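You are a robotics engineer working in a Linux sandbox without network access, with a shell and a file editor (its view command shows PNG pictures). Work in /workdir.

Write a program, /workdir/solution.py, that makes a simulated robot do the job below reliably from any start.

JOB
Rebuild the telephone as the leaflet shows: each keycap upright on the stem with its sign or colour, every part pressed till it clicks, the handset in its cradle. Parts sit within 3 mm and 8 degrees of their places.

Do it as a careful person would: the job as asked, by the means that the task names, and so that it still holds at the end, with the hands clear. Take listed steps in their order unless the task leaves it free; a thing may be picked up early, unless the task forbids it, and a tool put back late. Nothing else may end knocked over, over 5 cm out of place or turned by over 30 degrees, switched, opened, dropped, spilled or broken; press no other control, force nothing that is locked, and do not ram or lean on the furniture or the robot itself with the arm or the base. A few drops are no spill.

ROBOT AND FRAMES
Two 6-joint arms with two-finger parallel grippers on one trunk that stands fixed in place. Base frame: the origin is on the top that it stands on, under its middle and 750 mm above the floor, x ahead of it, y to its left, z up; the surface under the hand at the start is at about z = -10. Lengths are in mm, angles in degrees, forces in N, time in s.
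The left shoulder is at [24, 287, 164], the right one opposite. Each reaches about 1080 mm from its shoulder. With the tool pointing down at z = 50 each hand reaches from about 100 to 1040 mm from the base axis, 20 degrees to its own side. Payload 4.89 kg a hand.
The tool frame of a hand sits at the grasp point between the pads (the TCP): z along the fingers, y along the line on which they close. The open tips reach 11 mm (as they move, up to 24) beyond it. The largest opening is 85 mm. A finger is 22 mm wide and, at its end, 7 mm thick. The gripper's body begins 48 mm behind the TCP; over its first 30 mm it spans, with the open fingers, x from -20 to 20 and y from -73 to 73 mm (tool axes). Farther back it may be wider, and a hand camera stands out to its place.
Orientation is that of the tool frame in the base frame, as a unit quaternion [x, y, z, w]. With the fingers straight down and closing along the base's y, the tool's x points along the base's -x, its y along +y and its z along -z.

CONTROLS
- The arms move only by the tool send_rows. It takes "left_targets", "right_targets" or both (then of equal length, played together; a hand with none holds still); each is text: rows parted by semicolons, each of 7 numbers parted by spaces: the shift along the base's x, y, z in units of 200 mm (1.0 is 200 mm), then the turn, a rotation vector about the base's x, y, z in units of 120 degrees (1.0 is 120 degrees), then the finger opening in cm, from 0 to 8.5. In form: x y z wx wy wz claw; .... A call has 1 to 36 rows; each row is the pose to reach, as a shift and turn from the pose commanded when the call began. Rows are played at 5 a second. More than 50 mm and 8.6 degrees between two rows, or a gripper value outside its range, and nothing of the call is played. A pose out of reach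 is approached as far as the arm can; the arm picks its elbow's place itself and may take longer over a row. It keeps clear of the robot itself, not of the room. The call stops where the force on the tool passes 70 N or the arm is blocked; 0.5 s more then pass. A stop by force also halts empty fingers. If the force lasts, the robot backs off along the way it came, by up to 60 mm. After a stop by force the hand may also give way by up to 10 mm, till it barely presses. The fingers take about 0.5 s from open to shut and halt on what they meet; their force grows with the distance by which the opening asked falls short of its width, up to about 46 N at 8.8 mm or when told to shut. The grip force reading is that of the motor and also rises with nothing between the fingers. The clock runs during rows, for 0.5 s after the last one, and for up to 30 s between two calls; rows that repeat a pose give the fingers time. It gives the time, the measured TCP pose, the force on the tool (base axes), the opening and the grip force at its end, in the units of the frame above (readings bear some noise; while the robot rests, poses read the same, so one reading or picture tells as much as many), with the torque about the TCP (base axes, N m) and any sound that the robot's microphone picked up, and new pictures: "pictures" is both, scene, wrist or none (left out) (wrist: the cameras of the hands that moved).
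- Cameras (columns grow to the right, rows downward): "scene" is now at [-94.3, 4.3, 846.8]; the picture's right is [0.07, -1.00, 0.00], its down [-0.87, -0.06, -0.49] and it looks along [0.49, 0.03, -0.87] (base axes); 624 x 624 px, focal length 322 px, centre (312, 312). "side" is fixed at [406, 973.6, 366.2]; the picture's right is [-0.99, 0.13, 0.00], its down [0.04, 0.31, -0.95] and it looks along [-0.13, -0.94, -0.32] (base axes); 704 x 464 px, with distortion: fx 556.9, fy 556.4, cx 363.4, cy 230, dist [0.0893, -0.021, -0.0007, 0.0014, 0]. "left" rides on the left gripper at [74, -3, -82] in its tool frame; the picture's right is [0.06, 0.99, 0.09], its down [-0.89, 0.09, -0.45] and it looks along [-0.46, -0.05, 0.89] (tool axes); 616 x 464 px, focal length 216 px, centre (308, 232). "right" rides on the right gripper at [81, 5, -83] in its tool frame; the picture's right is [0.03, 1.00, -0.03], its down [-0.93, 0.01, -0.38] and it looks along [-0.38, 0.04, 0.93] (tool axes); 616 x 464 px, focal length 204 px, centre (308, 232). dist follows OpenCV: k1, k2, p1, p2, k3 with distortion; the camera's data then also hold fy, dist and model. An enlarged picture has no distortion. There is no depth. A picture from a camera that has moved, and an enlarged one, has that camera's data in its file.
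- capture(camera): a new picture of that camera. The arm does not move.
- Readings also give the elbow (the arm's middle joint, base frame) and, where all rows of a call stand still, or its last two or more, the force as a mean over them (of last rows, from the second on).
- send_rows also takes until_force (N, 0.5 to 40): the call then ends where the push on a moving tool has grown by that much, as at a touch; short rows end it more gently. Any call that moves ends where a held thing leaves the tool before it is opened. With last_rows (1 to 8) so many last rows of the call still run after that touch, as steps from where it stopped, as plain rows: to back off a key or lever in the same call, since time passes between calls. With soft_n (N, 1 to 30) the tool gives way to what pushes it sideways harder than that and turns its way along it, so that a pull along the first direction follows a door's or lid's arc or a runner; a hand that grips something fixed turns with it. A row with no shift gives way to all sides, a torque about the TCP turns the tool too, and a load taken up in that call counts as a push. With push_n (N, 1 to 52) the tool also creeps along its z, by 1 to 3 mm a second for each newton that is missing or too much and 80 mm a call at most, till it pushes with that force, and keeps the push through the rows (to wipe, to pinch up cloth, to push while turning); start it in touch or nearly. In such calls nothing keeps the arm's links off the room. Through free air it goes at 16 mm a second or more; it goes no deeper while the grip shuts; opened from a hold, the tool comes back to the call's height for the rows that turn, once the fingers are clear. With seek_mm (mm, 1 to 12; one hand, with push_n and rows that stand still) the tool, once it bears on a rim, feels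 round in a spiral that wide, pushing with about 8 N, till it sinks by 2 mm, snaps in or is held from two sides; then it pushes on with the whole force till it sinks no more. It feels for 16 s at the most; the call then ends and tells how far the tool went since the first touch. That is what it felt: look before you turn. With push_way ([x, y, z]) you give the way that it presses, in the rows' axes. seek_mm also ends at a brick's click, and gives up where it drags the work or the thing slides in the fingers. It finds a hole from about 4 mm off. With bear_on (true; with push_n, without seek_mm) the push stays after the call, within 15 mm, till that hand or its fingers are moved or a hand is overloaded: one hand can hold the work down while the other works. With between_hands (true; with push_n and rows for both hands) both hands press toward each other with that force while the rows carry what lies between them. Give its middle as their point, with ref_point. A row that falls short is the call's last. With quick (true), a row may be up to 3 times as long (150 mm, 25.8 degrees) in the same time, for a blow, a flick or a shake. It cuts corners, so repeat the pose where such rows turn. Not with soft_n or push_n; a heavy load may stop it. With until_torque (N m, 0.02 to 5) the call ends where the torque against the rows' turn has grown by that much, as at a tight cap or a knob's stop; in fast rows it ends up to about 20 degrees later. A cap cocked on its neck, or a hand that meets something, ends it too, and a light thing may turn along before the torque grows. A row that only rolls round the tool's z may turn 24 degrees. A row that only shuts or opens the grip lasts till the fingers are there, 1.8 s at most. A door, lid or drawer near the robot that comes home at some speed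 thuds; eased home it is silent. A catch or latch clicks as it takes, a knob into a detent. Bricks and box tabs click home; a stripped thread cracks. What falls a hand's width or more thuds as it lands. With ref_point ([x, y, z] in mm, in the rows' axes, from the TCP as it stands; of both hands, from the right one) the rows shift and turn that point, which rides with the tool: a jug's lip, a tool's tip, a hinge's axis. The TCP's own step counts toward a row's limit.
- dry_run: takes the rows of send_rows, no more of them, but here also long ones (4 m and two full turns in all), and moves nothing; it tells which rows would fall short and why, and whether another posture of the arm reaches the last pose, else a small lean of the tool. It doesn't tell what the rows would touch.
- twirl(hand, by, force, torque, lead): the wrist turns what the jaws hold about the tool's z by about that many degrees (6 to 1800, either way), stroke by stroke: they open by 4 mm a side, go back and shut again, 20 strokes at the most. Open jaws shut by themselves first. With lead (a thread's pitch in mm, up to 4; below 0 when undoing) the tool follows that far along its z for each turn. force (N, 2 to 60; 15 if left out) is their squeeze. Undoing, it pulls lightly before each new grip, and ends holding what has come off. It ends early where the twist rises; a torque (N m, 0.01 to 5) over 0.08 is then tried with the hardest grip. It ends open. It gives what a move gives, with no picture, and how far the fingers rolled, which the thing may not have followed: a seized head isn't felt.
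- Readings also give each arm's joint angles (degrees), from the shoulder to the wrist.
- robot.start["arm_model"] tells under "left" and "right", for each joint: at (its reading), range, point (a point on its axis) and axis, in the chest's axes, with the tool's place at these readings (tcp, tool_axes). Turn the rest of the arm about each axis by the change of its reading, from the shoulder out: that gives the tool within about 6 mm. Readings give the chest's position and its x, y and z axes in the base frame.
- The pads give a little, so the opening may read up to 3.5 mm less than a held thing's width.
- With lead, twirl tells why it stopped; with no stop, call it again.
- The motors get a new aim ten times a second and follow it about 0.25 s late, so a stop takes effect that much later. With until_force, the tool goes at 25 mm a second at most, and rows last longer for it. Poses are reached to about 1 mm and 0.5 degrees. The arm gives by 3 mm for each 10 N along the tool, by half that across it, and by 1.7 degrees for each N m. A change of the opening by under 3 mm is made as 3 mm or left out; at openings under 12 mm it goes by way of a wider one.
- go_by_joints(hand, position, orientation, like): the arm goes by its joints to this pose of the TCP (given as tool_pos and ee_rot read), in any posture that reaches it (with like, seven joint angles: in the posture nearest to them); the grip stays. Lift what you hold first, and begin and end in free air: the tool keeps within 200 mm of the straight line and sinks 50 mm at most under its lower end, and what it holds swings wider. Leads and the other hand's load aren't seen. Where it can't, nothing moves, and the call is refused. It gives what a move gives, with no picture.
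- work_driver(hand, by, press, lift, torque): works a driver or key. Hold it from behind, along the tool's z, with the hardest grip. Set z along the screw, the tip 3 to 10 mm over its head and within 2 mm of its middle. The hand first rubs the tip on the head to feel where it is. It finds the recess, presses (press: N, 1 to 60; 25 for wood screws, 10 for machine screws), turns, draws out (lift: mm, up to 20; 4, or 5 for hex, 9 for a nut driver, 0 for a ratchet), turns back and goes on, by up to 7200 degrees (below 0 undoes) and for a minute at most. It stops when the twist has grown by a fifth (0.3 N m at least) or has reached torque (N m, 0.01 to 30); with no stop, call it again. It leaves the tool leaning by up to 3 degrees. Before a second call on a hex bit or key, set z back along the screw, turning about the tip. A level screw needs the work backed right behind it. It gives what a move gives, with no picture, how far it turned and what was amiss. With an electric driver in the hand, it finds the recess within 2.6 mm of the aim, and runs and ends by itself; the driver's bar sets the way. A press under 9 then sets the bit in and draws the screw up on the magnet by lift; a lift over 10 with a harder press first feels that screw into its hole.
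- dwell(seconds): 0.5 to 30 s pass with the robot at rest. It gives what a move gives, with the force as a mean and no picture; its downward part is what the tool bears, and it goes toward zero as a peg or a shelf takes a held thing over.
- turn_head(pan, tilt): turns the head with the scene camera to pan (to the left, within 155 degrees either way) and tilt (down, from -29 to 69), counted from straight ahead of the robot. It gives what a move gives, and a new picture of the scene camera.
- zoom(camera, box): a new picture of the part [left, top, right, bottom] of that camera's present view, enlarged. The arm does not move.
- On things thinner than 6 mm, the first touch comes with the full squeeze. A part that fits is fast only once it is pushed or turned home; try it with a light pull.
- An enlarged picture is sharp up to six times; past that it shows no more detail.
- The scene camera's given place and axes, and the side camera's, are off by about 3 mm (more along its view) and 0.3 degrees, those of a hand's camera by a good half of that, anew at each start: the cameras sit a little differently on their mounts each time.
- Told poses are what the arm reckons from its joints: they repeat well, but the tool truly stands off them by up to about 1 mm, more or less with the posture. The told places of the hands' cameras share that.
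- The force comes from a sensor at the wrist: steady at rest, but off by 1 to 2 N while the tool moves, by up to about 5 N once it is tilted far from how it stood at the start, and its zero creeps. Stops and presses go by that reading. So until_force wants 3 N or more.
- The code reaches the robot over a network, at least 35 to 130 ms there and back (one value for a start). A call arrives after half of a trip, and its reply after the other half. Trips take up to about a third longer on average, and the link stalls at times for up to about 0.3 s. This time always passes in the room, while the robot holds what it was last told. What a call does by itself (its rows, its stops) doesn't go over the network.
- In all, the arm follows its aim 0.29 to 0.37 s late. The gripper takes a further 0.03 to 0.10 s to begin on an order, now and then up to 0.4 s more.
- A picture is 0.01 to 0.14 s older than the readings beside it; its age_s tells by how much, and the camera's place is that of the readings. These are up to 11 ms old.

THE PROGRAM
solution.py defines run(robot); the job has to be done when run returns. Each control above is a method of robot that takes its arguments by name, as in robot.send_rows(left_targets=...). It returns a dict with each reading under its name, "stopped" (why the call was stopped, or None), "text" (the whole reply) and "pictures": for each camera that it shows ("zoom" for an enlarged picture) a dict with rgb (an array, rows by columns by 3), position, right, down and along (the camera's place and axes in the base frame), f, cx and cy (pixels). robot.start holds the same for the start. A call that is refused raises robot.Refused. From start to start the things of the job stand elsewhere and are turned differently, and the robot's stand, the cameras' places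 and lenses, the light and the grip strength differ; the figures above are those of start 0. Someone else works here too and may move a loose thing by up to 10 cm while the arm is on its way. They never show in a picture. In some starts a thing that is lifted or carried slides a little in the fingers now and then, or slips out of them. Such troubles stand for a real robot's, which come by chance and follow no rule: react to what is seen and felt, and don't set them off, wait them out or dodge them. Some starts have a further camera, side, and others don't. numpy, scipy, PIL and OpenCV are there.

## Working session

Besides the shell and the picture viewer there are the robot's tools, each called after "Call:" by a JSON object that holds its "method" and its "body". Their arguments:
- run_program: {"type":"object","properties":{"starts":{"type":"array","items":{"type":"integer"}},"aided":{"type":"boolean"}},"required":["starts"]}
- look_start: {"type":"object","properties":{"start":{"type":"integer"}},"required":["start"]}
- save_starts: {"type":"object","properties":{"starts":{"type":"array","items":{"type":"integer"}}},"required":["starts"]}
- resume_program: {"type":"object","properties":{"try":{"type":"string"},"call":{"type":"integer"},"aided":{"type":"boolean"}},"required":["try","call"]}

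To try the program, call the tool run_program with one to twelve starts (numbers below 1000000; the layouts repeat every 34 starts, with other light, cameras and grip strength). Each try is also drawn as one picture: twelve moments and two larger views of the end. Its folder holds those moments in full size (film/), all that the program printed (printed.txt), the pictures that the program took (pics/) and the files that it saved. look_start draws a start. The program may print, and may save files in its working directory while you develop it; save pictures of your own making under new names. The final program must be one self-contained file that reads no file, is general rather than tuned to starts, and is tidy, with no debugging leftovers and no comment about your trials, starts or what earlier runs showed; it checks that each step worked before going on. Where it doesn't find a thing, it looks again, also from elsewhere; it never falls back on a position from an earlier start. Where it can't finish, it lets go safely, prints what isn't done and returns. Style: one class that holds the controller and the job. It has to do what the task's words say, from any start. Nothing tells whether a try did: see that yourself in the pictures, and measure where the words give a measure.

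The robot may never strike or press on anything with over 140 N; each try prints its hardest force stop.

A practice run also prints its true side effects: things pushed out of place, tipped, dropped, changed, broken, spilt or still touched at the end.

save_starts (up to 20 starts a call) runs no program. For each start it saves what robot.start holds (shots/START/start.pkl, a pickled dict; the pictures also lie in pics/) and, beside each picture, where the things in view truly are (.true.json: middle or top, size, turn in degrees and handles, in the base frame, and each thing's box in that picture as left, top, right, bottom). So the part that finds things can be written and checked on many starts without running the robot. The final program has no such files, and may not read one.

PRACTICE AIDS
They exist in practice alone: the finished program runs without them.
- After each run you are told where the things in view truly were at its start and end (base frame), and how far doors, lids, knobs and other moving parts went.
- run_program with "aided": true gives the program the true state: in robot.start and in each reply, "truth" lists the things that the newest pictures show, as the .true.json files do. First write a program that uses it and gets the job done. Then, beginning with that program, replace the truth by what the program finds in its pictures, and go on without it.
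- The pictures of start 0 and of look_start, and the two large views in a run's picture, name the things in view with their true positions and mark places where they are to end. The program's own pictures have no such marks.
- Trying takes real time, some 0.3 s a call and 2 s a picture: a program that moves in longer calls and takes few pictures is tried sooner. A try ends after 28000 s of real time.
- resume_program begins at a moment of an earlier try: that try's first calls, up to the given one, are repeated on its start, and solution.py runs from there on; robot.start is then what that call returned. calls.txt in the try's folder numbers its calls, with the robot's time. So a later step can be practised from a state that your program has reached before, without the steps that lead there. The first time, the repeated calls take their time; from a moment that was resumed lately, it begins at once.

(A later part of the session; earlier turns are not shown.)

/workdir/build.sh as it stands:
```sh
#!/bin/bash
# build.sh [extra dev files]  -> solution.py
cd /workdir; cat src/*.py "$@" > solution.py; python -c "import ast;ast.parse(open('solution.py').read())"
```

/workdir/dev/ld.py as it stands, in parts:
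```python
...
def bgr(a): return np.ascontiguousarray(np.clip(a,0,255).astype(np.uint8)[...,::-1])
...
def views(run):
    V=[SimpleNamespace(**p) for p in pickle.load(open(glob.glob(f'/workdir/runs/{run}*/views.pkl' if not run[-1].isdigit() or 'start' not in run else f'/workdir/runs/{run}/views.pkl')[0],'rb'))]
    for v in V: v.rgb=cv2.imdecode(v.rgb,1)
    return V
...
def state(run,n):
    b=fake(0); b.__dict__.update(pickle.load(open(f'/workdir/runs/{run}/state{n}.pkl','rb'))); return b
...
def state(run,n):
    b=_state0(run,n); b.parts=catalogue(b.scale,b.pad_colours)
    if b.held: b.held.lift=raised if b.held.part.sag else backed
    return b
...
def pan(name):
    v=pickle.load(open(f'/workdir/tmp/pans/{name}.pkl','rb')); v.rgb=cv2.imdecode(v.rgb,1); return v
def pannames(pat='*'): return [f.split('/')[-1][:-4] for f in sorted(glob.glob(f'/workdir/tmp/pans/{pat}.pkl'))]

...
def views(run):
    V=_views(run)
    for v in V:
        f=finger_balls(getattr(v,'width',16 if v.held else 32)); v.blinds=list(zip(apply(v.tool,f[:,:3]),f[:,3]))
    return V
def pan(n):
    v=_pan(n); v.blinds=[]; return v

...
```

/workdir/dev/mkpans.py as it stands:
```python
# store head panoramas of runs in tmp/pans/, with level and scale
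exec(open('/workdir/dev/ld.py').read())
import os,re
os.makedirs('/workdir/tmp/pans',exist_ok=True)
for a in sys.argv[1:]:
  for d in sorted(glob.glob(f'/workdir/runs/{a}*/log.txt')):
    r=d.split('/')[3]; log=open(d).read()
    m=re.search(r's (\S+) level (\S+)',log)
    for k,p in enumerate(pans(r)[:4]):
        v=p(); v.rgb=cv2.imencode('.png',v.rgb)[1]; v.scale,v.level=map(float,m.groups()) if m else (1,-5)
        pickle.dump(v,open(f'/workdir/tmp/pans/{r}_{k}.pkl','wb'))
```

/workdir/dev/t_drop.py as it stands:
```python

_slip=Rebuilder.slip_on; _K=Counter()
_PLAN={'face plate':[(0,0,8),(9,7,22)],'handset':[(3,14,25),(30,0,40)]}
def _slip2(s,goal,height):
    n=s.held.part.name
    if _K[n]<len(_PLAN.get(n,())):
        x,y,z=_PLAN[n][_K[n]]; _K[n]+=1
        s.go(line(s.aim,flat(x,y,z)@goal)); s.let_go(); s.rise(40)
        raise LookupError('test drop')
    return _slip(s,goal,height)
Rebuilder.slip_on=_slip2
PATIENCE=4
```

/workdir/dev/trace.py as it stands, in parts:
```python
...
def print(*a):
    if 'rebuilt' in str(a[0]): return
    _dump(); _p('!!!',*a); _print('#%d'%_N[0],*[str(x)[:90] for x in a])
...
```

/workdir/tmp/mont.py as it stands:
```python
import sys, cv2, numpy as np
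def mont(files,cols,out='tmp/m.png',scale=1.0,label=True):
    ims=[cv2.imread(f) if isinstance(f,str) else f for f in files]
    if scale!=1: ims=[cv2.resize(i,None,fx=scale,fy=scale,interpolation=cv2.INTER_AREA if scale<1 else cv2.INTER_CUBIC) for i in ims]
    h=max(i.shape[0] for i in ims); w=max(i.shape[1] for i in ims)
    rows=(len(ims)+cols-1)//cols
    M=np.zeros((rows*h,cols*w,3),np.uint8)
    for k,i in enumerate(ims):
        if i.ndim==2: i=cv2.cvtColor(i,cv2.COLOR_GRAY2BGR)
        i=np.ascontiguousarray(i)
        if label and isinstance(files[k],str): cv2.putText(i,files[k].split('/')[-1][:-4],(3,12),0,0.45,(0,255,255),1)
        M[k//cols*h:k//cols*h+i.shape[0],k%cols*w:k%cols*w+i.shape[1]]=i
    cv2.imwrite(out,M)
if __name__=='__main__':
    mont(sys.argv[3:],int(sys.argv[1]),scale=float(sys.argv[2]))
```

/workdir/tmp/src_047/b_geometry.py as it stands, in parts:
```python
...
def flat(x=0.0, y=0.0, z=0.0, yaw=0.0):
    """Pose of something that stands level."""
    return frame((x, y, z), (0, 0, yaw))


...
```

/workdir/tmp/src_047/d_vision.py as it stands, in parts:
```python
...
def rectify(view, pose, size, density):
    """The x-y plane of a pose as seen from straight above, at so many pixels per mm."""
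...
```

```bash
cd /workdir && rm -rf runs/049*/pics; sed -i "s/^_PLAN=.*/_PLAN={'handset':[(45,5,70)]}/; s/^PATIENCE=4/PATIENCE=1/" dev/t_drop.py; ./build.sh dev/trace.py dev/t_res.py dev/t_drop.py; sed -n '/^def table_tone/,/^def find_table/p;/^def match_shape/,/^def calibrate/p' src/e_finding.py
```

```text
def table_tone(view, level):
    """The table's tone in this camera: it is the bluest large surface in front of the robot."""
    rgb = rectify(view, flat(300, 0, level), (400, 700), 0.25).reshape(-1, 3)
    seen = tones(rgb[rgb.max(axis=1) > 40])
    return np.median(seen[abs(seen[:, 0] - np.percentile(seen[:, 0], 25)) < 0.06], axis=0)


def chart_of(view, table, centre, size):
    """A level map at 1 pixel per mm, with a mask for each family of colours."""
    rgb = rectify(view, flat(*centre), size, 1)
    seen = cv2.erode(np.uint8(rgb.any(axis=2)), np.ones((5, 5))) > 0
    tone = tones(cv2.GaussianBlur(rgb, (0, 0), 1)) - np.float32(table)
    coarse, ground = tone[4::8, 4::8], 0
    for dimmest in (0.9, 0.5, 0.35):
        bare = (norm(coarse[..., :2]) < 0.12) & (abs(coarse - ground)[..., 2] < dimmest)
        bare = cv2.erode(np.float32(bare), np.ones((3, 3)))
        ground = (cv2.GaussianBlur(coarse * bare[..., None], (0, 0), 7)
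                  / (cv2.GaussianBlur(bare, (0, 0), 7)[..., None] + 1e-4))
    warmth, greenness, lightness = np.moveaxis(tone - cv2.resize(ground, size), 2, 0)
    rules = {"warm": warmth > 0.75, "green": greenness > 0.24, "blue": warmth < -0.33,
             "table": (np.hypot(warmth, greenness) < 0.11) & (lightness > -0.55),
             "other": warmth < 0, "dark": lightness < -0.3, "neutral": seen}
    family = np.argmax(list(rules.values()), axis=0)
    masks = {name: seen & (family == index) for index, name in enumerate(rules)}
    origin = np.array(centre) + ((1 - size[0]) / 2, (size[1] - 1) / 2, 0)
    return SimpleNamespace(view=view, table=table, masks=masks, origin=origin, eye=view.pose[:3, 3])


def chart_points(chart, pixels, rise=0.0):
    """Base-frame points of map pixels that show something this far above the map's level."""
    points = chart.origin + np.reshape(pixels, (-1, 2)) @ np.array([[1, 0, 0], [0, -1, 0]])
    return points + (chart.eye - points) * rise / (chart.eye[2] - chart.origin[2])


def patches(chart, family, rise, areas, thinnest=5, bridged=5):
    """Patches of a colour family, largest first, each with the pose and sides of the rectangle
    round it.  The pose's x lies along the longer side."""
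    mask = np.uint8(chart.masks[family])
    for operation, width in ((cv2.MORPH_CLOSE, bridged), (cv2.MORPH_OPEN, thinnest)):
        disc = cv2.getStructuringElement(cv2.MORPH_ELLIPSE, (width, width))
        mask = cv2.morphologyEx(mask, operation, disc)
    contours = cv2.findContours(mask, cv2.RETR_LIST, cv2.CHAIN_APPROX_NONE)[0]
    found = []
    for contour in sorted(contours, key=cv2.contourArea, reverse=True):
        if areas[0] < -cv2.contourArea(contour, oriented=True) < areas[1]:
            border = np.float32(chart_points(chart, contour, rise)[:, :2])
            centre, sides, yaw = cv2.minAreaRect(border)
            pose = flat(*centre, chart.origin[2] + rise, yaw + 90 * (sides[1] > sides[0]))
            found.append(SimpleNamespace(pose=pose, sides=sorted(sides)[::-1], border=border))
    return found


def find_table(chart):
def match_shape(chart, part):
    """Likely poses of a large dark part: where its outline is dark within and bare without."""
    dark, bare = (cv2.resize(np.float32(mask), None, fx=0.25, fy=0.25, interpolation=cv2.INTER_AREA)
                  for mask in (chart.masks["dark"] | chart.masks["other"], chart.masks["table"]))
    yaws, scores = range(0, 180, 6), []
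    for yaw in yaws:
        shape = np.zeros((61, 61), np.float32)
        for solid in part.solids:
            corners = apply(flat(yaw=yaw), solid)[:, :2] * (4, -4) + 480
            cv2.fillConvexPoly(shape, cv2.convexHull(np.int32(corners)), 1, shift=4)
        ring = cv2.dilate(shape, np.ones((9, 9))) - cv2.dilate(shape, np.ones((5, 5)))
        within, without = (
            cv2.filter2D(mask, -1, kernel / kernel.sum(), borderType=cv2.BORDER_CONSTANT)
            for mask, kernel in ((dark, shape), (bare, ring)))
        scores.append(within ** 4 * without)
    best, turns = np.max(scores, axis=0), np.take(yaws, np.argmax(scores, axis=0))
    peaks = (best == ndimage.maximum_filter(best, 41)) & (best > 0.6 * best.max())
    points = chart_points(chart, 4 * np.argwhere(peaks)[:, ::-1] + 1.5, 0.6 * part.height)
    return [flat(x, y, chart.origin[2], yaw) for (x, y, _), yaw in zip(points, turns[peaks])]


def calibrate(views, phone, scale, first):
```

Call:
{"method": "resume_program", "body": {"try": "047_start370", "call": 683, "aided": true}}

```text
start 370: the program ran to its end; ended at 1360 s after 155 calls; force stops 0; side effects: none; picture: runs/050_start370/film.png
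truly, at the start (base frame, mm): telephone base middle [366.0, 102.0, 15.0], turned -2.0 degrees; washed handset middle [463.0, 415.0, 12.0], turned 64.0 degrees; one keycap middle [208.0, 447.0, 1.0], turned -162.0 degrees; two keycap middle [196.0, -45.0, 1.0], turned -34.0 degrees; three keycap middle [137.0, -55.0, 1.0], turned -89.0 degrees; four keycap middle [231.0, 290.0, 1.0], turned 157.0 degrees; five keycap middle [268.0, 544.0, 1.0], turned 23.0 degrees; six keycap middle [146.0, 149.0, 1.0], turned -166.0 degrees; seven keycap middle [86.0, 20.0, 1.0], turned 35.0 degrees; eight keycap middle [203.0, 88.0, 1.0], turned 31.0 degrees; nine keycap middle [259.0, 264.0, 1.0], turned 69.0 degrees; star keycap middle [511.0, 209.0, 1.0], turned 159.0 degrees; zero keycap middle [141.0, 188.0, 1.0], turned 94.0 degrees; hash keycap middle [216.0, 140.0, 1.0], turned -151.0 degrees; help keycap middle [357.0, -208.0, 1.0], turned 59.0 degrees; reception keycap middle [456.0, -113.0, 1.0], turned 160.0 degrees
truly, at the end (base frame, mm): telephone base middle [362.0, 101.0, 15.0], turned -3.0 degrees; washed handset middle [321.0, 109.0, 52.0], turned 7.0 degrees; one keycap middle [367.0, 99.0, 34.0], turned -2.0 degrees; two keycap middle [400.0, 98.0, 34.0], turned -2.0 degrees; three keycap middle [432.0, 96.0, 34.0], turned -2.0 degrees; four keycap middle [366.0, 73.0, 34.0], turned -2.0 degrees; five keycap middle [399.0, 71.0, 34.0], turned -3.0 degrees; six keycap middle [431.0, 70.0, 34.0], turned -2.0 degrees; seven keycap middle [365.0, 47.0, 34.0], turned -2.0 degrees; eight keycap middle [397.0, 45.0, 34.0], turned -3.0 degrees; nine keycap middle [430.0, 44.0, 34.0], turned -2.0 degrees; star keycap middle [364.0, 21.0, 34.0], turned -4.0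 degrees; zero keycap middle [396.0, 19.0, 34.0], turned -3.0 degrees; hash keycap middle [429.0, 18.0, 34.0], turned -2.0 degrees; help keycap middle [359.0, 161.0, 34.0], turned -2.0 degrees; reception keycap middle [388.0, 159.0, 34.0], turned -3.0 degrees
#91 handset: test drop
#153 handset: there is no free way
#155 Not mounted: handset.
seated 19 t=1360 real=261 cpu=88
```

```bash
cd /workdir && export OMP_NUM_THREADS=1 OPENBLAS_NUM_THREADS=1 && python dev/mkpans.py 050; rm -rf runs/050*/pics; grep -v ' pic ' runs/050_start370/log.txt | tail -32 | cut -c1-200; python - <<'E'
exec(open('/workdir/dev/ld.py').read())
n=pannames('050*'); print(n)
v=pan(n[-1]); b=state('050_start370',153)
im=rectify(v,b.phone@flat(-40,0,20),(340,340),2)
V=views('050_start370')
i=[k for k,x in enumerate(V) if x.tag=='track_phone'][-1]
mont([bgr(im*1.5),bgr(V[i].rgb*1.5)],2,scale=1)
E
```

```text
      #90 t=1245.9 l n=2 [332.4, 110.3, 136.8] F [-1.4, -0.1, 1.2] w 36.8   
      #91 t=1247.1 l n=2 [332.8, 110.1, 176.7] F [-0.9, 0.6, 0.2] w 36.8   
!!! handset: test drop
  > survey
  > park
      #92 t=1251.8 l n=19 [-74.2, 174.8, 704.9] F [-0.7, 0.2, 1.2] w 19.6   
  < survey phone (399.6 96.8 26.3|-2.6) s 1.022 missing ['handset'] {}
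  > mount handset
  > approach handset
  > search handset
  > stand_up handset
      route via 1
      #111 t=1268.6 l n=19 [176.7, 0.6, 110.9] F [-0.5, 0.6, 0.2] w 31.6   
  > stand_up handset
      #118 t=1279.7 l n=14 [215.2, -476.8, 111.0] F [-1.4, 1.5, 0.9] w 31.6   
  > stand_up handset
      route via 1
      #125 t=1295.8 l n=36 [283.7, 544.4, 111.3] F [-0.1, -0.3, 0.1] w 31.6   
      #126 t=1296.8 l n=1 [283.8, 544.4, 111.3] F [0.0, -0.3, -0.2] w 31.6   
  > stand_up handset
      #133 t=1308.6 l n=14 [93.6, 139.2, 111.3] F [-0.8, 0.0, 0.3] w 31.6   
  > stand_up handset
      #140 t=1321.4 l n=9 [105.9, -90.5, 111.1] F [-0.4, 0.0, -0.5] w 31.6   
  > stand_up handset
      #147 t=1332.3 l n=18 [526.1, -219.7, 136.7] F [-1.3, 1.0, 1.2] w 31.6   
  > stand_up handset
!!! handset: there is no free way
  > park
      route via 1
      #154 t=1357.0 l n=20 [7.1, 33.6, 580.2] F [-1.1, 0.4, 0.6] w 19.6   
      #155 t=1359.5 l n=9 [-73.5, 175.2, 704.5] F [-0.2, 0.0, 0.8] w 19.6   
!!! Not mounted: handset.
['050_start370_0', '050_start370_1']
```

View /workdir/tmp/m.png

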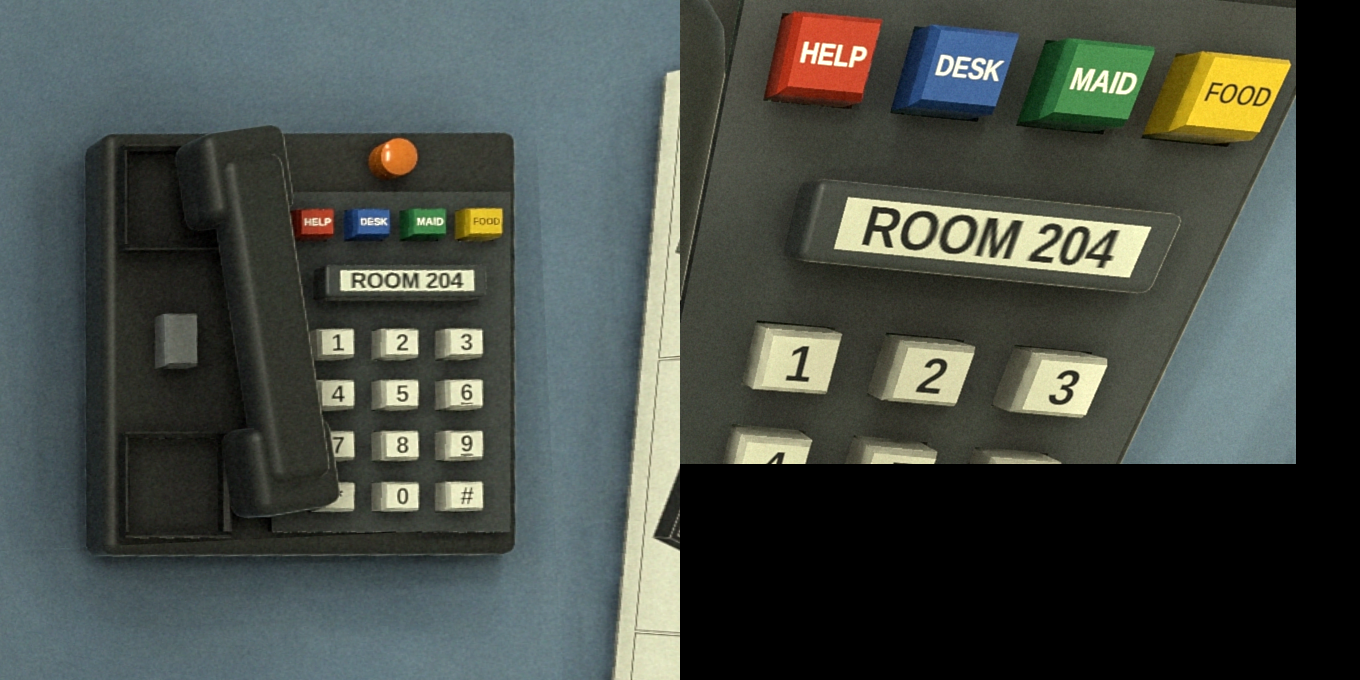

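```bash
cd /workdir && ./build.sh dev/trace.py; df -h . | tail -1
```

```text
/dev/vda        252G   10G   72G  13% /
```

Call:
{"method": "run_program", "body": {"starts": [347,348,349,350,351,352,353,354,355,356,357,358], "aided": true}}

```text
start 347: the program ran to its end; ended at 567 s after 377 calls; force stops 0; side effects: none; picture: runs/051_start347/film.png
truly, at the start (base frame, mm): telephone base middle [312.0, -13.0, 15.0], turned -90.0 degrees; washed handset middle [241.0, 355.0, 12.0], turned -10.0 degrees; one keycap middle [298.0, 185.0, 1.0], turned -152.0 degrees; two keycap middle [247.0, -277.0, 1.0], turned 174.0 degrees; three keycap middle [439.0, 161.0, 1.0], turned 53.0 degrees; four keycap middle [208.0, 200.0, 1.0], turned 107.0 degrees; five keycap middle [94.0, -244.0, 1.0], turned -41.0 degrees; six keycap middle [137.0, -221.0, 1.0], turned -8.0 degrees; seven keycap middle [323.0, 387.0, 1.0], turned 94.0 degrees; eight keycap middle [112.0, -66.0, 1.0], turned -89.0 degrees; nine keycap middle [339.0, -237.0, 1.0], turned 132.0 degrees; star keycap middle [323.0, 236.0, 1.0], turned 61.0 degrees; zero keycap middle [132.0, 230.0, 1.0], turned 51.0 degrees; hash keycap middle [455.0, -165.0, 1.0], turned 159.0 degrees; help keycap middle [97.0, 107.0, 1.0], turned 167.0 degrees; reception keycap middle [29.0, 106.0, 1.0], turned -140.0 degrees
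truly, at the end (base frame, mm): telephone base middle [310.0, -14.0, 15.0], turned -90.0 degrees; washed handset middle [310.0, 63.0, 46.0], turned -90.0 degrees; one keycap middle [308.0, -19.0, 35.0], turned -90.0 degrees; two keycap middle [308.0, -53.0, 35.0], turned -90.0 degrees; three keycap middle [308.0, -88.0, 35.0], turned -90.0 degrees; four keycap middle [281.0, -19.0, 35.0], turned -90.0 degrees; five keycap middle [281.0, -53.0, 35.0], turned -91.0 degrees; six keycap middle [281.0, -88.0, 35.0], turned -90.0 degrees; seven keycap middle [253.0, -19.0, 35.0], turned -90.0 degrees; eight keycap middle [253.0, -53.0, 35.0], turned -90.0 degrees; nine keycap middle [253.0, -88.0, 35.0], turned -90.0 degrees; star keycap middle [226.0, -19.0, 35.0], turned -91.0 degrees; zero keycap middle [226.0, -53.0, 35.0], turned -91.0 degrees; hash keycap middle [226.0, -88.0, 35.0], turned -90.0 degrees; help keycap middle [373.0, -8.0, 35.0], turned -90.0 degrees; reception keycap middle [373.0, -38.0, 35.0], turned -90.0 degrees
seated 20 t=567 real=553 cpu=42

start 348: the program ran to its end; ended at 605 s after 405 calls; force stops 0; side effects: none; picture: runs/051_start348/film.png
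truly, at the start (base frame, mm): telephone base middle [343.0, -14.0, 14.0], turned 8.0 degrees; washed handset middle [299.0, 376.0, 11.0], turned 172.0 degrees; one keycap middle [375.0, -315.0, 0.0], turned -127.0 degrees; two keycap middle [101.0, 70.0, 0.0], turned -26.0 degrees; three keycap middle [368.0, -275.0, 0.0], turned 18.0 degrees; four keycap middle [371.0, 164.0, 0.0], turned -19.0 degrees; five keycap middle [301.0, 203.0, 0.0], turned -100.0 degrees; six keycap middle [157.0, 116.0, 0.0], turned -8.0 degrees; seven keycap middle [221.0, -326.0, 0.0], turned -49.0 degrees; eight keycap middle [129.0, 39.0, 0.0], turned 86.0 degrees; nine keycap middle [282.0, -338.0, 0.0], turned 8.0 degrees; star keycap middle [431.0, 424.0, 0.0], turned -134.0 degrees; zero keycap middle [182.0, -97.0, 0.0], turned 154.0 degrees; hash keycap middle [28.0, 180.0, 0.0], turned 37.0 degrees; help keycap middle [221.0, -284.0, 0.0], turned 176.0 degrees; reception keycap middle [130.0, -176.0, 0.0], turned 84.0 degrees
truly, at the end (base frame, mm): telephone base middle [343.0, -15.0, 14.0], turned 7.0 degrees; washed handset middle [267.0, -25.0, 45.0], turned -173.0 degrees; one keycap middle [348.0, -17.0, 34.0], turned 7.0 degrees; two keycap middle [382.0, -13.0, 34.0], turned 7.0 degrees; three keycap middle [416.0, -8.0, 34.0], turned 7.0 degrees; four keycap middle [352.0, -44.0, 34.0], turned 7.0 degrees; five keycap middle [385.0, -40.0, 34.0], turned 7.0 degrees; six keycap middle [419.0, -35.0, 34.0], turned 7.0 degrees; seven keycap middle [355.0, -71.0, 34.0], turned 7.0 degrees; eight keycap middle [389.0, -66.0, 34.0], turned 7.0 degrees; nine keycap middle [422.0, -62.0, 34.0], turned 6.0 degrees; star keycap middle [358.0, -97.0, 34.0], turned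 7.0 degrees; zero keycap middle [392.0, -93.0, 34.0], turned 6.0 degrees; hash keycap middle [426.0, -89.0, 34.0], turned 7.0 degrees; help keycap middle [330.0, 45.0, 34.0], turned 7.0 degrees; reception keycap middle [360.0, 49.0, 34.0], turned 7.0 degrees
#367 handset: the fingers came down on something
seated 20 t=605 real=550 cpu=40

start 349: the program ran to its end; ended at 534 s after 363 calls; force stops 0; side effects: none; picture: runs/051_start349/film.png
truly, at the start (base frame, mm): telephone base middle [306.0, -36.0, 18.0], turned -88.0 degrees; washed handset middle [319.0, 394.0, 15.0], turned -80.0 degrees; one keycap middle [282.0, -208.0, 4.0], turned -108.0 degrees; two keycap middle [190.0, -305.0, 4.0], turned 112.0 degrees; three keycap middle [440.0, 18.0, 4.0], turned -29.0 degrees; four keycap middle [318.0, 168.0, 4.0], turned -87.0 degrees; five keycap middle [259.0, 170.0, 4.0], turned -154.0 degrees; seven keycap middle [358.0, 233.0, 4.0], turned 25.0 degrees; eight keycap middle [138.0, 169.0, 4.0], turned -73.0 degrees; nine keycap middle [437.0, -215.0, 4.0], turned 119.0 degrees; star keycap middle [267.0, -291.0, 4.0], turned -170.0 degrees; zero keycap middle [72.0, 222.0, 4.0], turned 39.0 degrees; hash keycap middle [79.0, -64.0, 4.0], turned 174.0 degrees; help keycap middle [123.0, -52.0, 4.0], turned -56.0 degrees; reception keycap middle [196.0, 146.0, 4.0], turned 180.0 degrees; housekeeping keycap middle [363.0, -230.0, 4.0], turned 44.0 degrees
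truly, at the end (base frame, mm): telephone base middle [303.0, -35.0, 18.0], turned -89.0 degrees; washed handset middle [302.0, 37.0, 47.0], turned -89.0 degrees; one keycap middle [301.0, -40.0, 36.0], turned -88.0 degrees; two keycap middle [302.0, -72.0, 36.0], turned -88.0 degrees; three keycap middle [303.0, -104.0, 36.0], turned -89.0 degrees; four keycap middle [276.0, -41.0, 36.0], turned -89.0 degrees; five keycap middle [277.0, -73.0, 36.0], turned -89.0 degrees; six keycap middle [277.0, -105.0, 36.0], turned -88.0 degrees; seven keycap middle [250.0, -41.0, 36.0], turned -89.0 degrees; eight keycap middle [251.0, -73.0, 36.0], turned -89.0 degrees; nine keycap middle [252.0, -105.0, 36.0], turned -90.0 degrees; star keycap middle [225.0, -42.0, 36.0], turned -89.0 degrees; zero keycap middle [226.0, -74.0, 36.0], turned -90.0 degrees; hash keycap middle [226.0, -106.0, 36.0], turned -89.0 degrees; help keycap middle [361.0, -29.0, 36.0], turned -89.0 degrees; reception keycap middle [362.0, -57.0, 36.0], turned -89.0 degrees
seated 20 t=534 real=496 cpu=41

start 350: the program ran to its end; ended at 582 s after 377 calls; force stops 0; side effects: none; picture: runs/051_start350/film.png
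truly, at the start (base frame, mm): telephone base middle [313.0, -114.0, 17.0], turned -88.0 degrees; washed handset middle [200.0, 304.0, 14.0], turned 119.0 degrees; one keycap middle [363.0, -337.0, 3.0], turned -98.0 degrees; two keycap middle [358.0, 74.0, 3.0], turned -1.0 degrees; three keycap middle [279.0, -342.0, 3.0], turned -98.0 degrees; four keycap middle [341.0, 291.0, 3.0], turned -107.0 degrees; five keycap middle [165.0, -332.0, 3.0], turned 108.0 degrees; six keycap middle [321.0, -251.0, 3.0], turned 136.0 degrees; seven keycap middle [85.0, -250.0, 3.0], turned 123.0 degrees; eight keycap middle [205.0, -365.0, 3.0], turned -157.0 degrees; nine keycap middle [85.0, 30.0, 3.0], turned 44.0 degrees; star keycap middle [304.0, -310.0, 3.0], turned -10.0 degrees; zero keycap middle [272.0, 109.0, 3.0], turned 152.0 degrees; hash keycap middle [267.0, 63.0, 3.0], turned -115.0 degrees; help keycap middle [168.0, -584.0, 3.0], turned 142.0 degrees; reception keycap middle [129.0, 196.0, 3.0], turned 105.0 degrees
truly, at the end (base frame, mm): telephone base middle [312.0, -114.0, 17.0], turned -88.0 degrees; washed handset middle [310.0, -40.0, 47.0], turned 91.0 degrees; one keycap middle [310.0, -119.0, 36.0], turned -88.0 degrees; two keycap middle [311.0, -152.0, 36.0], turned -89.0 degrees; three keycap middle [313.0, -185.0, 36.0], turned -87.0 degrees; four keycap middle [284.0, -120.0, 36.0], turned -88.0 degrees; five keycap middle [285.0, -153.0, 36.0], turned -89.0 degrees; six keycap middle [286.0, -186.0, 36.0], turned -87.0 degrees; seven keycap middle [258.0, -121.0, 36.0], turned -88.0 degrees; eight keycap middle [259.0, -154.0, 36.0], turned -87.0 degrees; nine keycap middle [260.0, -187.0, 36.0], turned -88.0 degrees; star keycap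 middle [232.0, -122.0, 36.0], turned -89.0 degrees; zero keycap middle [233.0, -155.0, 36.0], turned -88.0 degrees; hash keycap middle [234.0, -187.0, 36.0], turned -88.0 degrees; help keycap middle [372.0, -107.0, 36.0], turned -88.0 degrees; reception keycap middle [373.0, -135.0, 36.0], turned -88.0 degrees
seated 20 t=582 real=563 cpu=64

start 351: the program ran to its end; ended at 586 s after 383 calls; force stops 0; side effects: none; picture: runs/051_start351/film.png
truly, at the start (base frame, mm): telephone base middle [358.0, -83.0, 12.0], turned -81.0 degrees; washed handset middle [467.0, 244.0, 9.0], turned 52.0 degrees; one keycap middle [491.0, -398.0, -1.0], turned -179.0 degrees; two keycap middle [204.0, -327.0, -1.0], turned 74.0 degrees; three keycap middle [330.0, 397.0, -1.0], turned 119.0 degrees; four keycap middle [106.0, -3.0, -1.0], turned -143.0 degrees; five keycap middle [290.0, 280.0, -1.0], turned -82.0 degrees; six keycap middle [154.0, -118.0, -1.0], turned 25.0 degrees; seven keycap middle [102.0, -108.0, -1.0], turned 133.0 degrees; eight keycap middle [271.0, 111.0, -1.0], turned -133.0 degrees; star keycap middle [314.0, -599.0, -1.0], turned -34.0 degrees; zero keycap middle [197.0, -261.0, -1.0], turned -34.0 degrees; hash keycap middle [119.0, 165.0, -1.0], turned -173.0 degrees; help keycap middle [121.0, -310.0, -1.0], turned -52.0 degrees; reception keycap middle [204.0, -120.0, -1.0], turned -144.0 degrees; housekeeping keycap middle [183.0, 71.0, -1.0], turned 106.0 degrees
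truly, at the end (base frame, mm): telephone base middle [356.0, -85.0, 12.0], turned -81.0 degrees; washed handset middle [346.0, -15.0, 40.0], turned 99.0 degrees; one keycap middle [355.0, -90.0, 30.0], turned -81.0 degrees; two keycap middle [360.0, -121.0, 30.0], turned -81.0 degrees; three keycap middle [364.0, -152.0, 30.0], turned -81.0 degrees; four keycap middle [330.0, -93.0, 30.0], turned -81.0 degrees; five keycap middle [335.0, -124.0, 30.0], turned -82.0 degrees; six keycap middle [340.0, -156.0, 30.0], turned -80.0 degrees; seven keycap middle [305.0, -97.0, 30.0], turned -81.0 degrees; eight keycap middle [310.0, -128.0, 30.0], turned -81.0 degrees; nine keycap middle [315.0, -159.0, 30.0], turned -81.0 degrees; star keycap middle [281.0, -101.0, 30.0], turned -81.0 degrees; zero keycap middle [285.0, -132.0, 30.0], turned -81.0 degrees; hash keycap middle [290.0, -163.0, 30.0], turned -81.0 degrees; help keycap middle [412.0, -71.0, 30.0], turned -81.0 degrees; reception keycap middle [416.0, -98.0, 30.0], turned -81.0 degrees
seated 20 t=586 real=550 cpu=42

start 352: the program ran to its end; ended at 557 s after 374 calls; force stops 0; side effects: none; picture: runs/051_start352/film.png
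truly, at the start (base frame, mm): telephone base middle [312.0, -139.0, 20.0], turned -89.0 degrees; washed handset middle [298.0, 207.0, 17.0], turned 90.0 degrees; one keycap middle [430.0, -573.0, 6.0], turned 87.0 degrees; two keycap middle [463.0, -12.0, 6.0], turned 166.0 degrees; three keycap middle [385.0, -273.0, 6.0], turned 55.0 degrees; four keycap middle [212.0, 4.0, 6.0], turned 19.0 degrees; five keycap middle [283.0, 61.0, 6.0], turned 131.0 degrees; six keycap middle [203.0, -402.0, 6.0], turned 174.0 degrees; seven keycap middle [132.0, -174.0, 6.0], turned -57.0 degrees; eight keycap middle [154.0, -264.0, 6.0], turned 110.0 degrees; nine keycap middle [414.0, -452.0, 6.0], turned 121.0 degrees; star keycap middle [432.0, 118.0, 6.0], turned -170.0 degrees; zero keycap middle [466.0, -330.0, 6.0], turned -70.0 degrees; hash keycap middle [55.0, -284.0, 6.0], turned 138.0 degrees; help keycap middle [121.0, -6.0, 6.0], turned -144.0 degrees; reception keycap middle [93.0, -140.0, 6.0], turned 110.0 degrees
truly, at the end (base frame, mm): telephone base middle [309.0, -140.0, 20.0], turned -90.0 degrees; washed handset middle [310.0, -68.0, 49.0], turned 90.0 degrees; one keycap middle [307.0, -145.0, 39.0], turned -90.0 degrees; two keycap middle [307.0, -178.0, 39.0], turned -90.0 degrees; three keycap middle [307.0, -210.0, 39.0], turned -90.0 degrees; four keycap middle [281.0, -145.0, 39.0], turned -90.0 degrees; five keycap middle [281.0, -178.0, 39.0], turned -91.0 degrees; six keycap middle [281.0, -210.0, 39.0], turned -88.0 degrees; seven keycap middle [255.0, -145.0, 39.0], turned -90.0 degrees; eight keycap middle [255.0, -178.0, 39.0], turned -90.0 degrees; nine keycap middle [255.0, -210.0, 39.0], turned -90.0 degrees; star keycap middle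 [229.0, -145.0, 39.0], turned -91.0 degrees; zero keycap middle [229.0, -178.0, 39.0], turned -90.0 degrees; hash keycap middle [229.0, -210.0, 39.0], turned -89.0 degrees; help keycap middle [368.0, -135.0, 39.0], turned -90.0 degrees; reception keycap middle [368.0, -164.0, 39.0], turned -90.0 degrees
seated 20 t=557 real=525 cpu=43

start 353: the program ran to its end; ended at 610 s after 379 calls; force stops 0; side effects: none; picture: runs/051_start353/film.png
truly, at the start (base frame, mm): telephone base middle [313.0, -24.0, 13.0], turned -94.0 degrees; washed handset middle [318.0, 361.0, 9.0], turned -56.0 degrees; one keycap middle [434.0, 206.0, -2.0], turned -156.0 degrees; two keycap middle [436.0, 130.0, -2.0], turned 70.0 degrees; three keycap middle [266.0, -232.0, -2.0], turned 140.0 degrees; four keycap middle [185.0, 370.0, -2.0], turned 174.0 degrees; five keycap middle [255.0, 195.0, -2.0], turned 137.0 degrees; six keycap middle [329.0, 146.0, -2.0], turned -19.0 degrees; seven keycap middle [52.0, 110.0, -2.0], turned 6.0 degrees; eight keycap middle [207.0, -415.0, -2.0], turned 127.0 degrees; nine keycap middle [107.0, -107.0, -2.0], turned 174.0 degrees; star keycap middle [77.0, 43.0, -2.0], turned -80.0 degrees; zero keycap middle [397.0, -207.0, -2.0], turned 79.0 degrees; hash keycap middle [451.0, -196.0, -2.0], turned -98.0 degrees; help keycap middle [26.0, -121.0, -2.0], turned -109.0 degrees; reception keycap middle [218.0, -206.0, -2.0], turned 98.0 degrees
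truly, at the end (base frame, mm): telephone base middle [317.0, -23.0, 13.0], turned -93.0 degrees; washed handset middle [322.0, 53.0, 43.0], turned -93.0 degrees; one keycap middle [314.0, -29.0, 32.0], turned -92.0 degrees; two keycap middle [312.0, -63.0, 32.0], turned -93.0 degrees; three keycap middle [310.0, -97.0, 32.0], turned -93.0 degrees; four keycap middle [287.0, -27.0, 32.0], turned -94.0 degrees; five keycap middle [285.0, -61.0, 32.0], turned -94.0 degrees; six keycap middle [283.0, -95.0, 32.0], turned -92.0 degrees; seven keycap middle [260.0, -26.0, 32.0], turned -93.0 degrees; eight keycap middle [258.0, -59.0, 32.0], turned -93.0 degrees; nine keycap middle [256.0, -93.0, 32.0], turned -94.0 degrees; star keycap middle [233.0, -24.0, 32.0], turned -94.0 degrees; zero keycap middle [231.0, -58.0, 32.0], turned -93.0 degrees; hash keycap middle [229.0, -92.0, 32.0], turned -93.0 degrees; help keycap middle [378.0, -22.0, 32.0], turned -94.0 degrees; reception keycap middle [377.0, -51.0, 32.0], turned -93.0 degrees
seated 20 t=610 real=585 cpu=59

start 354: the program ran to its end; ended at 626 s after 398 calls; force stops 0; side effects: none; picture: runs/051_start354/film.png
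truly, at the start (base frame, mm): telephone base middle [371.0, -17.0, 15.0], turned -3.0 degrees; washed handset middle [179.0, 299.0, 12.0], turned -84.0 degrees; one keycap middle [100.0, -61.0, 1.0], turned -92.0 degrees; two keycap middle [204.0, -199.0, 1.0], turned 175.0 degrees; three keycap middle [453.0, 325.0, 1.0], turned 178.0 degrees; four keycap middle [310.0, -204.0, 1.0], turned -140.0 degrees; five keycap middle [166.0, 141.0, 1.0], turned 20.0 degrees; six keycap middle [253.0, -162.0, 1.0], turned 49.0 degrees; seven keycap middle [203.0, -248.0, 1.0], turned -165.0 degrees; eight keycap middle [122.0, 71.0, 1.0], turned -179.0 degrees; nine keycap middle [457.0, 169.0, 1.0], turned 97.0 degrees; star keycap middle [185.0, 35.0, 1.0], turned 42.0 degrees; zero keycap middle [345.0, 220.0, 1.0], turned 180.0 degrees; hash keycap middle [362.0, 283.0, 1.0], turned 53.0 degrees; help keycap middle [225.0, -20.0, 1.0], turned 79.0 degrees; reception keycap middle [404.0, 169.0, 1.0], turned -172.0 degrees
truly, at the end (base frame, mm): telephone base middle [372.0, -18.0, 15.0], turned -3.0 degrees; washed handset middle [299.0, -14.0, 44.0], turned 177.0 degrees; one keycap middle [377.0, -21.0, 34.0], turned -3.0 degrees; two keycap middle [410.0, -23.0, 34.0], turned -4.0 degrees; three keycap middle [442.0, -25.0, 34.0], turned -3.0 degrees; four keycap middle [376.0, -47.0, 34.0], turned -4.0 degrees; five keycap middle [408.0, -49.0, 34.0], turned -4.0 degrees; six keycap middle [441.0, -51.0, 34.0], turned -3.0 degrees; seven keycap middle [374.0, -73.0, 34.0], turned -4.0 degrees; eight keycap middle [407.0, -75.0, 34.0], turned -4.0 degrees; nine keycap middle [439.0, -77.0, 34.0], turned -3.0 degrees; star keycap middle [372.0, -99.0, 34.0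], turned -4.0 degrees; zero keycap middle [405.0, -101.0, 34.0], turned -3.0 degrees; hash keycap middle [438.0, -103.0, 34.0], turned -4.0 degrees; help keycap middle [371.0, 41.0, 34.0], turned -4.0 degrees; reception keycap middle [399.0, 39.0, 34.0], turned -3.0 degrees
seated 20 t=626 real=584 cpu=44

start 355: the program ran to its end; ended at 588 s after 382 calls; force stops 0; side effects: none; picture: runs/051_start355/film.png
truly, at the start (base frame, mm): telephone base middle [328.0, -23.0, 19.0], turned -87.0 degrees; washed handset middle [368.0, 342.0, 16.0], turned -115.0 degrees; one keycap middle [370.0, -162.0, 5.0], turned -82.0 degrees; two keycap middle [196.0, -159.0, 5.0], turned 11.0 degrees; three keycap middle [247.0, 259.0, 5.0], turned -86.0 degrees; four keycap middle [286.0, -195.0, 5.0], turned 4.0 degrees; five keycap middle [136.0, 15.0, 5.0], turned -93.0 degrees; six keycap middle [423.0, -262.0, 5.0], turned 153.0 degrees; seven keycap middle [174.0, 118.0, 5.0], turned -134.0 degrees; eight keycap middle [410.0, 224.0, 5.0], turned -20.0 degrees; nine keycap middle [254.0, 154.0, 5.0], turned -7.0 degrees; star keycap middle [343.0, 192.0, 5.0], turned -71.0 degrees; zero keycap middle [220.0, 223.0, 5.0], turned 119.0 degrees; hash keycap middle [249.0, -233.0, 5.0], turned 105.0 degrees; help keycap middle [418.0, 432.0, 5.0], turned -147.0 degrees; reception keycap middle [23.0, -71.0, 5.0], turned 13.0 degrees
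truly, at the end (base frame, mm): telephone base middle [325.0, -23.0, 19.0], turned -87.0 degrees; washed handset middle [322.0, 48.0, 48.0], turned -87.0 degrees; one keycap middle [323.0, -29.0, 37.0], turned -87.0 degrees; two keycap middle [324.0, -60.0, 37.0], turned -87.0 degrees; three keycap middle [326.0, -92.0, 37.0], turned -87.0 degrees; four keycap middle [298.0, -30.0, 37.0], turned -87.0 degrees; five keycap middle [299.0, -62.0, 37.0], turned -88.0 degrees; six keycap middle [301.0, -93.0, 37.0], turned -86.0 degrees; seven keycap middle [272.0, -31.0, 37.0], turned -87.0 degrees; eight keycap middle [274.0, -63.0, 37.0], turned -87.0 degrees; nine keycap middle [275.0, -95.0, 37.0], turned -87.0 degrees; star keycap middle [247.0, -32.0, 37.0], turned -87.0 degrees; zero keycap middle [248.0, -64.0, 37.0], turned -86.0 degrees; hash keycap middle [250.0, -96.0, 37.0], turned -87.0 degrees; help keycap middle [382.0, -16.0, 37.0], turned -88.0 degrees; reception keycap middle [384.0, -44.0, 37.0], turned -88.0 degrees
seated 20 t=588 real=555 cpu=50

start 356: the program ran to its end; ended at 884 s after 592 calls; force stops 0; side effects: none; picture: runs/051_start356/film.png
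truly, at the start (base frame, mm): telephone base middle [194.0, 90.0, 16.0], turned -179.0 degrees; washed handset middle [373.0, 443.0, 13.0], turned 85.0 degrees; one keycap middle [443.0, 20.0, 3.0], turned 162.0 degrees; two keycap middle [149.0, 277.0, 3.0], turned 113.0 degrees; three keycap middle [331.0, 88.0, 3.0], turned 79.0 degrees; four keycap middle [278.0, 564.0, 3.0], turned -127.0 degrees; five keycap middle [462.0, 518.0, 3.0], turned 77.0 degrees; six keycap middle [432.0, -66.0, 3.0], turned 142.0 degrees; seven keycap middle [356.0, 145.0, 3.0], turned -11.0 degrees; nine keycap middle [228.0, -85.0, 3.0], turned 72.0 degrees; star keycap middle [391.0, 317.0, 3.0], turned 115.0 degrees; zero keycap middle [210.0, 360.0, 3.0], turned 136.0 degrees; hash keycap middle [336.0, 196.0, 3.0], turned 120.0 degrees; help keycap middle [22.0, -110.0, 3.0], turned 46.0 degrees; reception keycap middle [393.0, 162.0, 3.0], turned 16.0 degrees; housekeeping keycap middle [309.0, -197.0, 3.0], turned -142.0 degrees
truly, at the end (base frame, mm): telephone base middle [191.0, 93.0, 16.0], turned -179.0 degrees; washed handset middle [373.0, 443.0, 13.0], turned 85.0 degrees; one keycap middle [186.0, 95.0, 34.0], turned -178.0 degrees; two keycap middle [155.0, 94.0, 34.0], turned -175.0 degrees; three keycap middle [124.0, 94.0, 34.0], turned -179.0 degrees; four keycap middle [186.0, 120.0, 34.0], turned -179.0 degrees; five keycap middle [155.0, 119.0, 34.0], turned -180.0 degrees; six keycap middle [124.0, 119.0, 34.0], turned -178.0 degrees; seven keycap middle [185.0, 144.0, 34.0], turned -179.0 degrees; eight keycap middle [154.0, 144.0, 34.0], turned -179.0 degrees; nine keycap middle [123.0, 143.0, 34.0], turned -180.0 degrees; star keycap middle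 [185.0, 169.0, 34.0], turned -179.0 degrees; zero keycap middle [154.0, 168.0, 34.0], turned -179.0 degrees; hash keycap middle [123.0, 168.0, 34.0], turned -179.0 degrees; help keycap middle [196.0, 37.0, 34.0], turned -179.0 degrees; reception keycap middle [169.0, 37.0, 34.0], turned -178.0 degrees
#320 face plate: it has slipped out of the fingers
#348 face plate: it has slid in the fingers
#382 face plate: the telephone is not where it was
#418 face plate: it does not slip onto its seat
#453 face plate: the telephone is not where it was
#483 face plate: the fingers did not close on it squarely
#513 face plate: the telephone is not where it was
#549 face plate: the telephone is not where it was
#585 face plate: the telephone is not where it was
#592 Not mounted: face plate, knob, hook cap, handset.
seated 16 t=884 real=843 cpu=128

start 357: the program ran to its end; ended at 599 s after 383 calls; force stops 0; side effects: none; picture: runs/051_start357/film.png
truly, at the start (base frame, mm): telephone base middle [314.0, -77.0, 13.0], turned -98.0 degrees; washed handset middle [316.0, 403.0, 10.0], turned -27.0 degrees; one keycap middle [396.0, 304.0, 0.0], turned -180.0 degrees; two keycap middle [49.0, -272.0, 0.0], turned -154.0 degrees; three keycap middle [290.0, -239.0, 0.0], turned -169.0 degrees; four keycap middle [306.0, 257.0, 0.0], turned 147.0 degrees; five keycap middle [383.0, -221.0, 0.0], turned -19.0 degrees; six keycap middle [493.0, -235.0, 0.0], turned -127.0 degrees; seven keycap middle [151.0, -180.0, 0.0], turned -65.0 degrees; eight keycap middle [223.0, 285.0, 0.0], turned -103.0 degrees; nine keycap middle [246.0, 245.0, 0.0], turned -139.0 degrees; star keycap middle [135.0, 51.0, 0.0], turned -47.0 degrees; zero keycap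 middle [454.0, 143.0, 0.0], turned 78.0 degrees; hash keycap middle [336.0, -207.0, 0.0], turned -170.0 degrees; help keycap middle [93.0, -132.0, 0.0], turned -18.0 degrees; reception keycap middle [37.0, -108.0, 0.0], turned 17.0 degrees
truly, at the end (base frame, mm): telephone base middle [314.0, -77.0, 13.0], turned -97.0 degrees; washed handset middle [324.0, -9.0, 40.0], turned -97.0 degrees; one keycap middle [312.0, -82.0, 30.0], turned -98.0 degrees; two keycap middle [308.0, -112.0, 30.0], turned -97.0 degrees; three keycap middle [304.0, -142.0, 30.0], turned -97.0 degrees; four keycap middle [288.0, -79.0, 30.0], turned -98.0 degrees; five keycap middle [284.0, -109.0, 30.0], turned -98.0 degrees; six keycap middle [280.0, -139.0, 30.0], turned -96.0 degrees; seven keycap middle [264.0, -75.0, 30.0], turned -98.0 degrees; eight keycap middle [260.0, -106.0, 30.0], turned -97.0 degrees; nine keycap middle [256.0, -136.0, 30.0], turned -98.0 degrees; star keycap middle [240.0, -72.0, 30.0], turned -95.0 degrees; zero keycap middle [236.0, -102.0, 30.0], turned -98.0 degrees; hash keycap middle [232.0, -132.0, 30.0], turned -97.0 degrees; help keycap middle [369.0, -80.0, 30.0], turned -98.0 degrees; reception keycap middle [366.0, -106.0, 30.0], turned -97.0 degrees
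seated 20 t=599 real=548 cpu=42

start 358: the program ran to its end; ended at 518 s after 358 calls; force stops 0; side effects: none; picture: runs/051_start358/film.png
truly, at the start (base frame, mm): telephone base middle [383.0, -83.0, 19.0], turned -94.0 degrees; washed handset middle [146.0, 231.0, 16.0], turned 111.0 degrees; one keycap middle [170.0, -56.0, 5.0], turned -66.0 degrees; two keycap middle [420.0, 250.0, 5.0], turned 141.0 degrees; three keycap middle [190.0, -387.0, 5.0], turned 57.0 degrees; four keycap middle [394.0, -270.0, 5.0], turned -120.0 degrees; five keycap middle [400.0, 120.0, 5.0], turned 3.0 degrees; six keycap middle [235.0, 89.0, 5.0], turned 93.0 degrees; seven keycap middle [408.0, -314.0, 5.0], turned 59.0 degrees; eight keycap middle [545.0, -277.0, 5.0], turned 171.0 degrees; nine keycap middle [311.0, 248.0, 5.0], turned -116.0 degrees; star keycap middle [313.0, -347.0, 5.0], turned -68.0 degrees; zero keycap middle [132.0, -29.0, 5.0], turned -100.0 degrees; hash keycap middle [221.0, -364.0, 5.0], turned 166.0 degrees; help keycap middle [319.0, -310.0, 5.0], turned 178.0 degrees; reception keycap middle [75.0, 41.0, 5.0], turned -6.0 degrees
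truly, at the end (base frame, mm): telephone base middle [382.0, -83.0, 19.0], turned -95.0 degrees; washed handset middle [389.0, -10.0, 49.0], turned 85.0 degrees; one keycap middle [379.0, -88.0, 38.0], turned -95.0 degrees; two keycap middle [376.0, -120.0, 38.0], turned -95.0 degrees; three keycap middle [373.0, -153.0, 38.0], turned -95.0 degrees; four keycap middle [353.0, -86.0, 38.0], turned -95.0 degrees; five keycap middle [350.0, -118.0, 38.0], turned -95.0 degrees; six keycap middle [348.0, -151.0, 38.0], turned -94.0 degrees; seven keycap middle [327.0, -83.0, 38.0], turned -95.0 degrees; eight keycap middle [325.0, -116.0, 38.0], turned -95.0 degrees; nine keycap middle [322.0, -148.0, 38.0], turned -95.0 degrees; star keycap middle [302.0, -81.0, 38.0], turned -96.0 degrees; zero keycap middle [299.0, -113.0, 38.0], turned -95.0 degrees; hash keycap middle [296.0, -146.0, 38.0], turned -95.0 degrees; help keycap middle [441.0, -83.0, 38.0], turned -95.0 degrees; reception keycap middle [439.0, -112.0, 38.0], turned -95.0 degrees
seated 20 t=518 real=518 cpu=50
```

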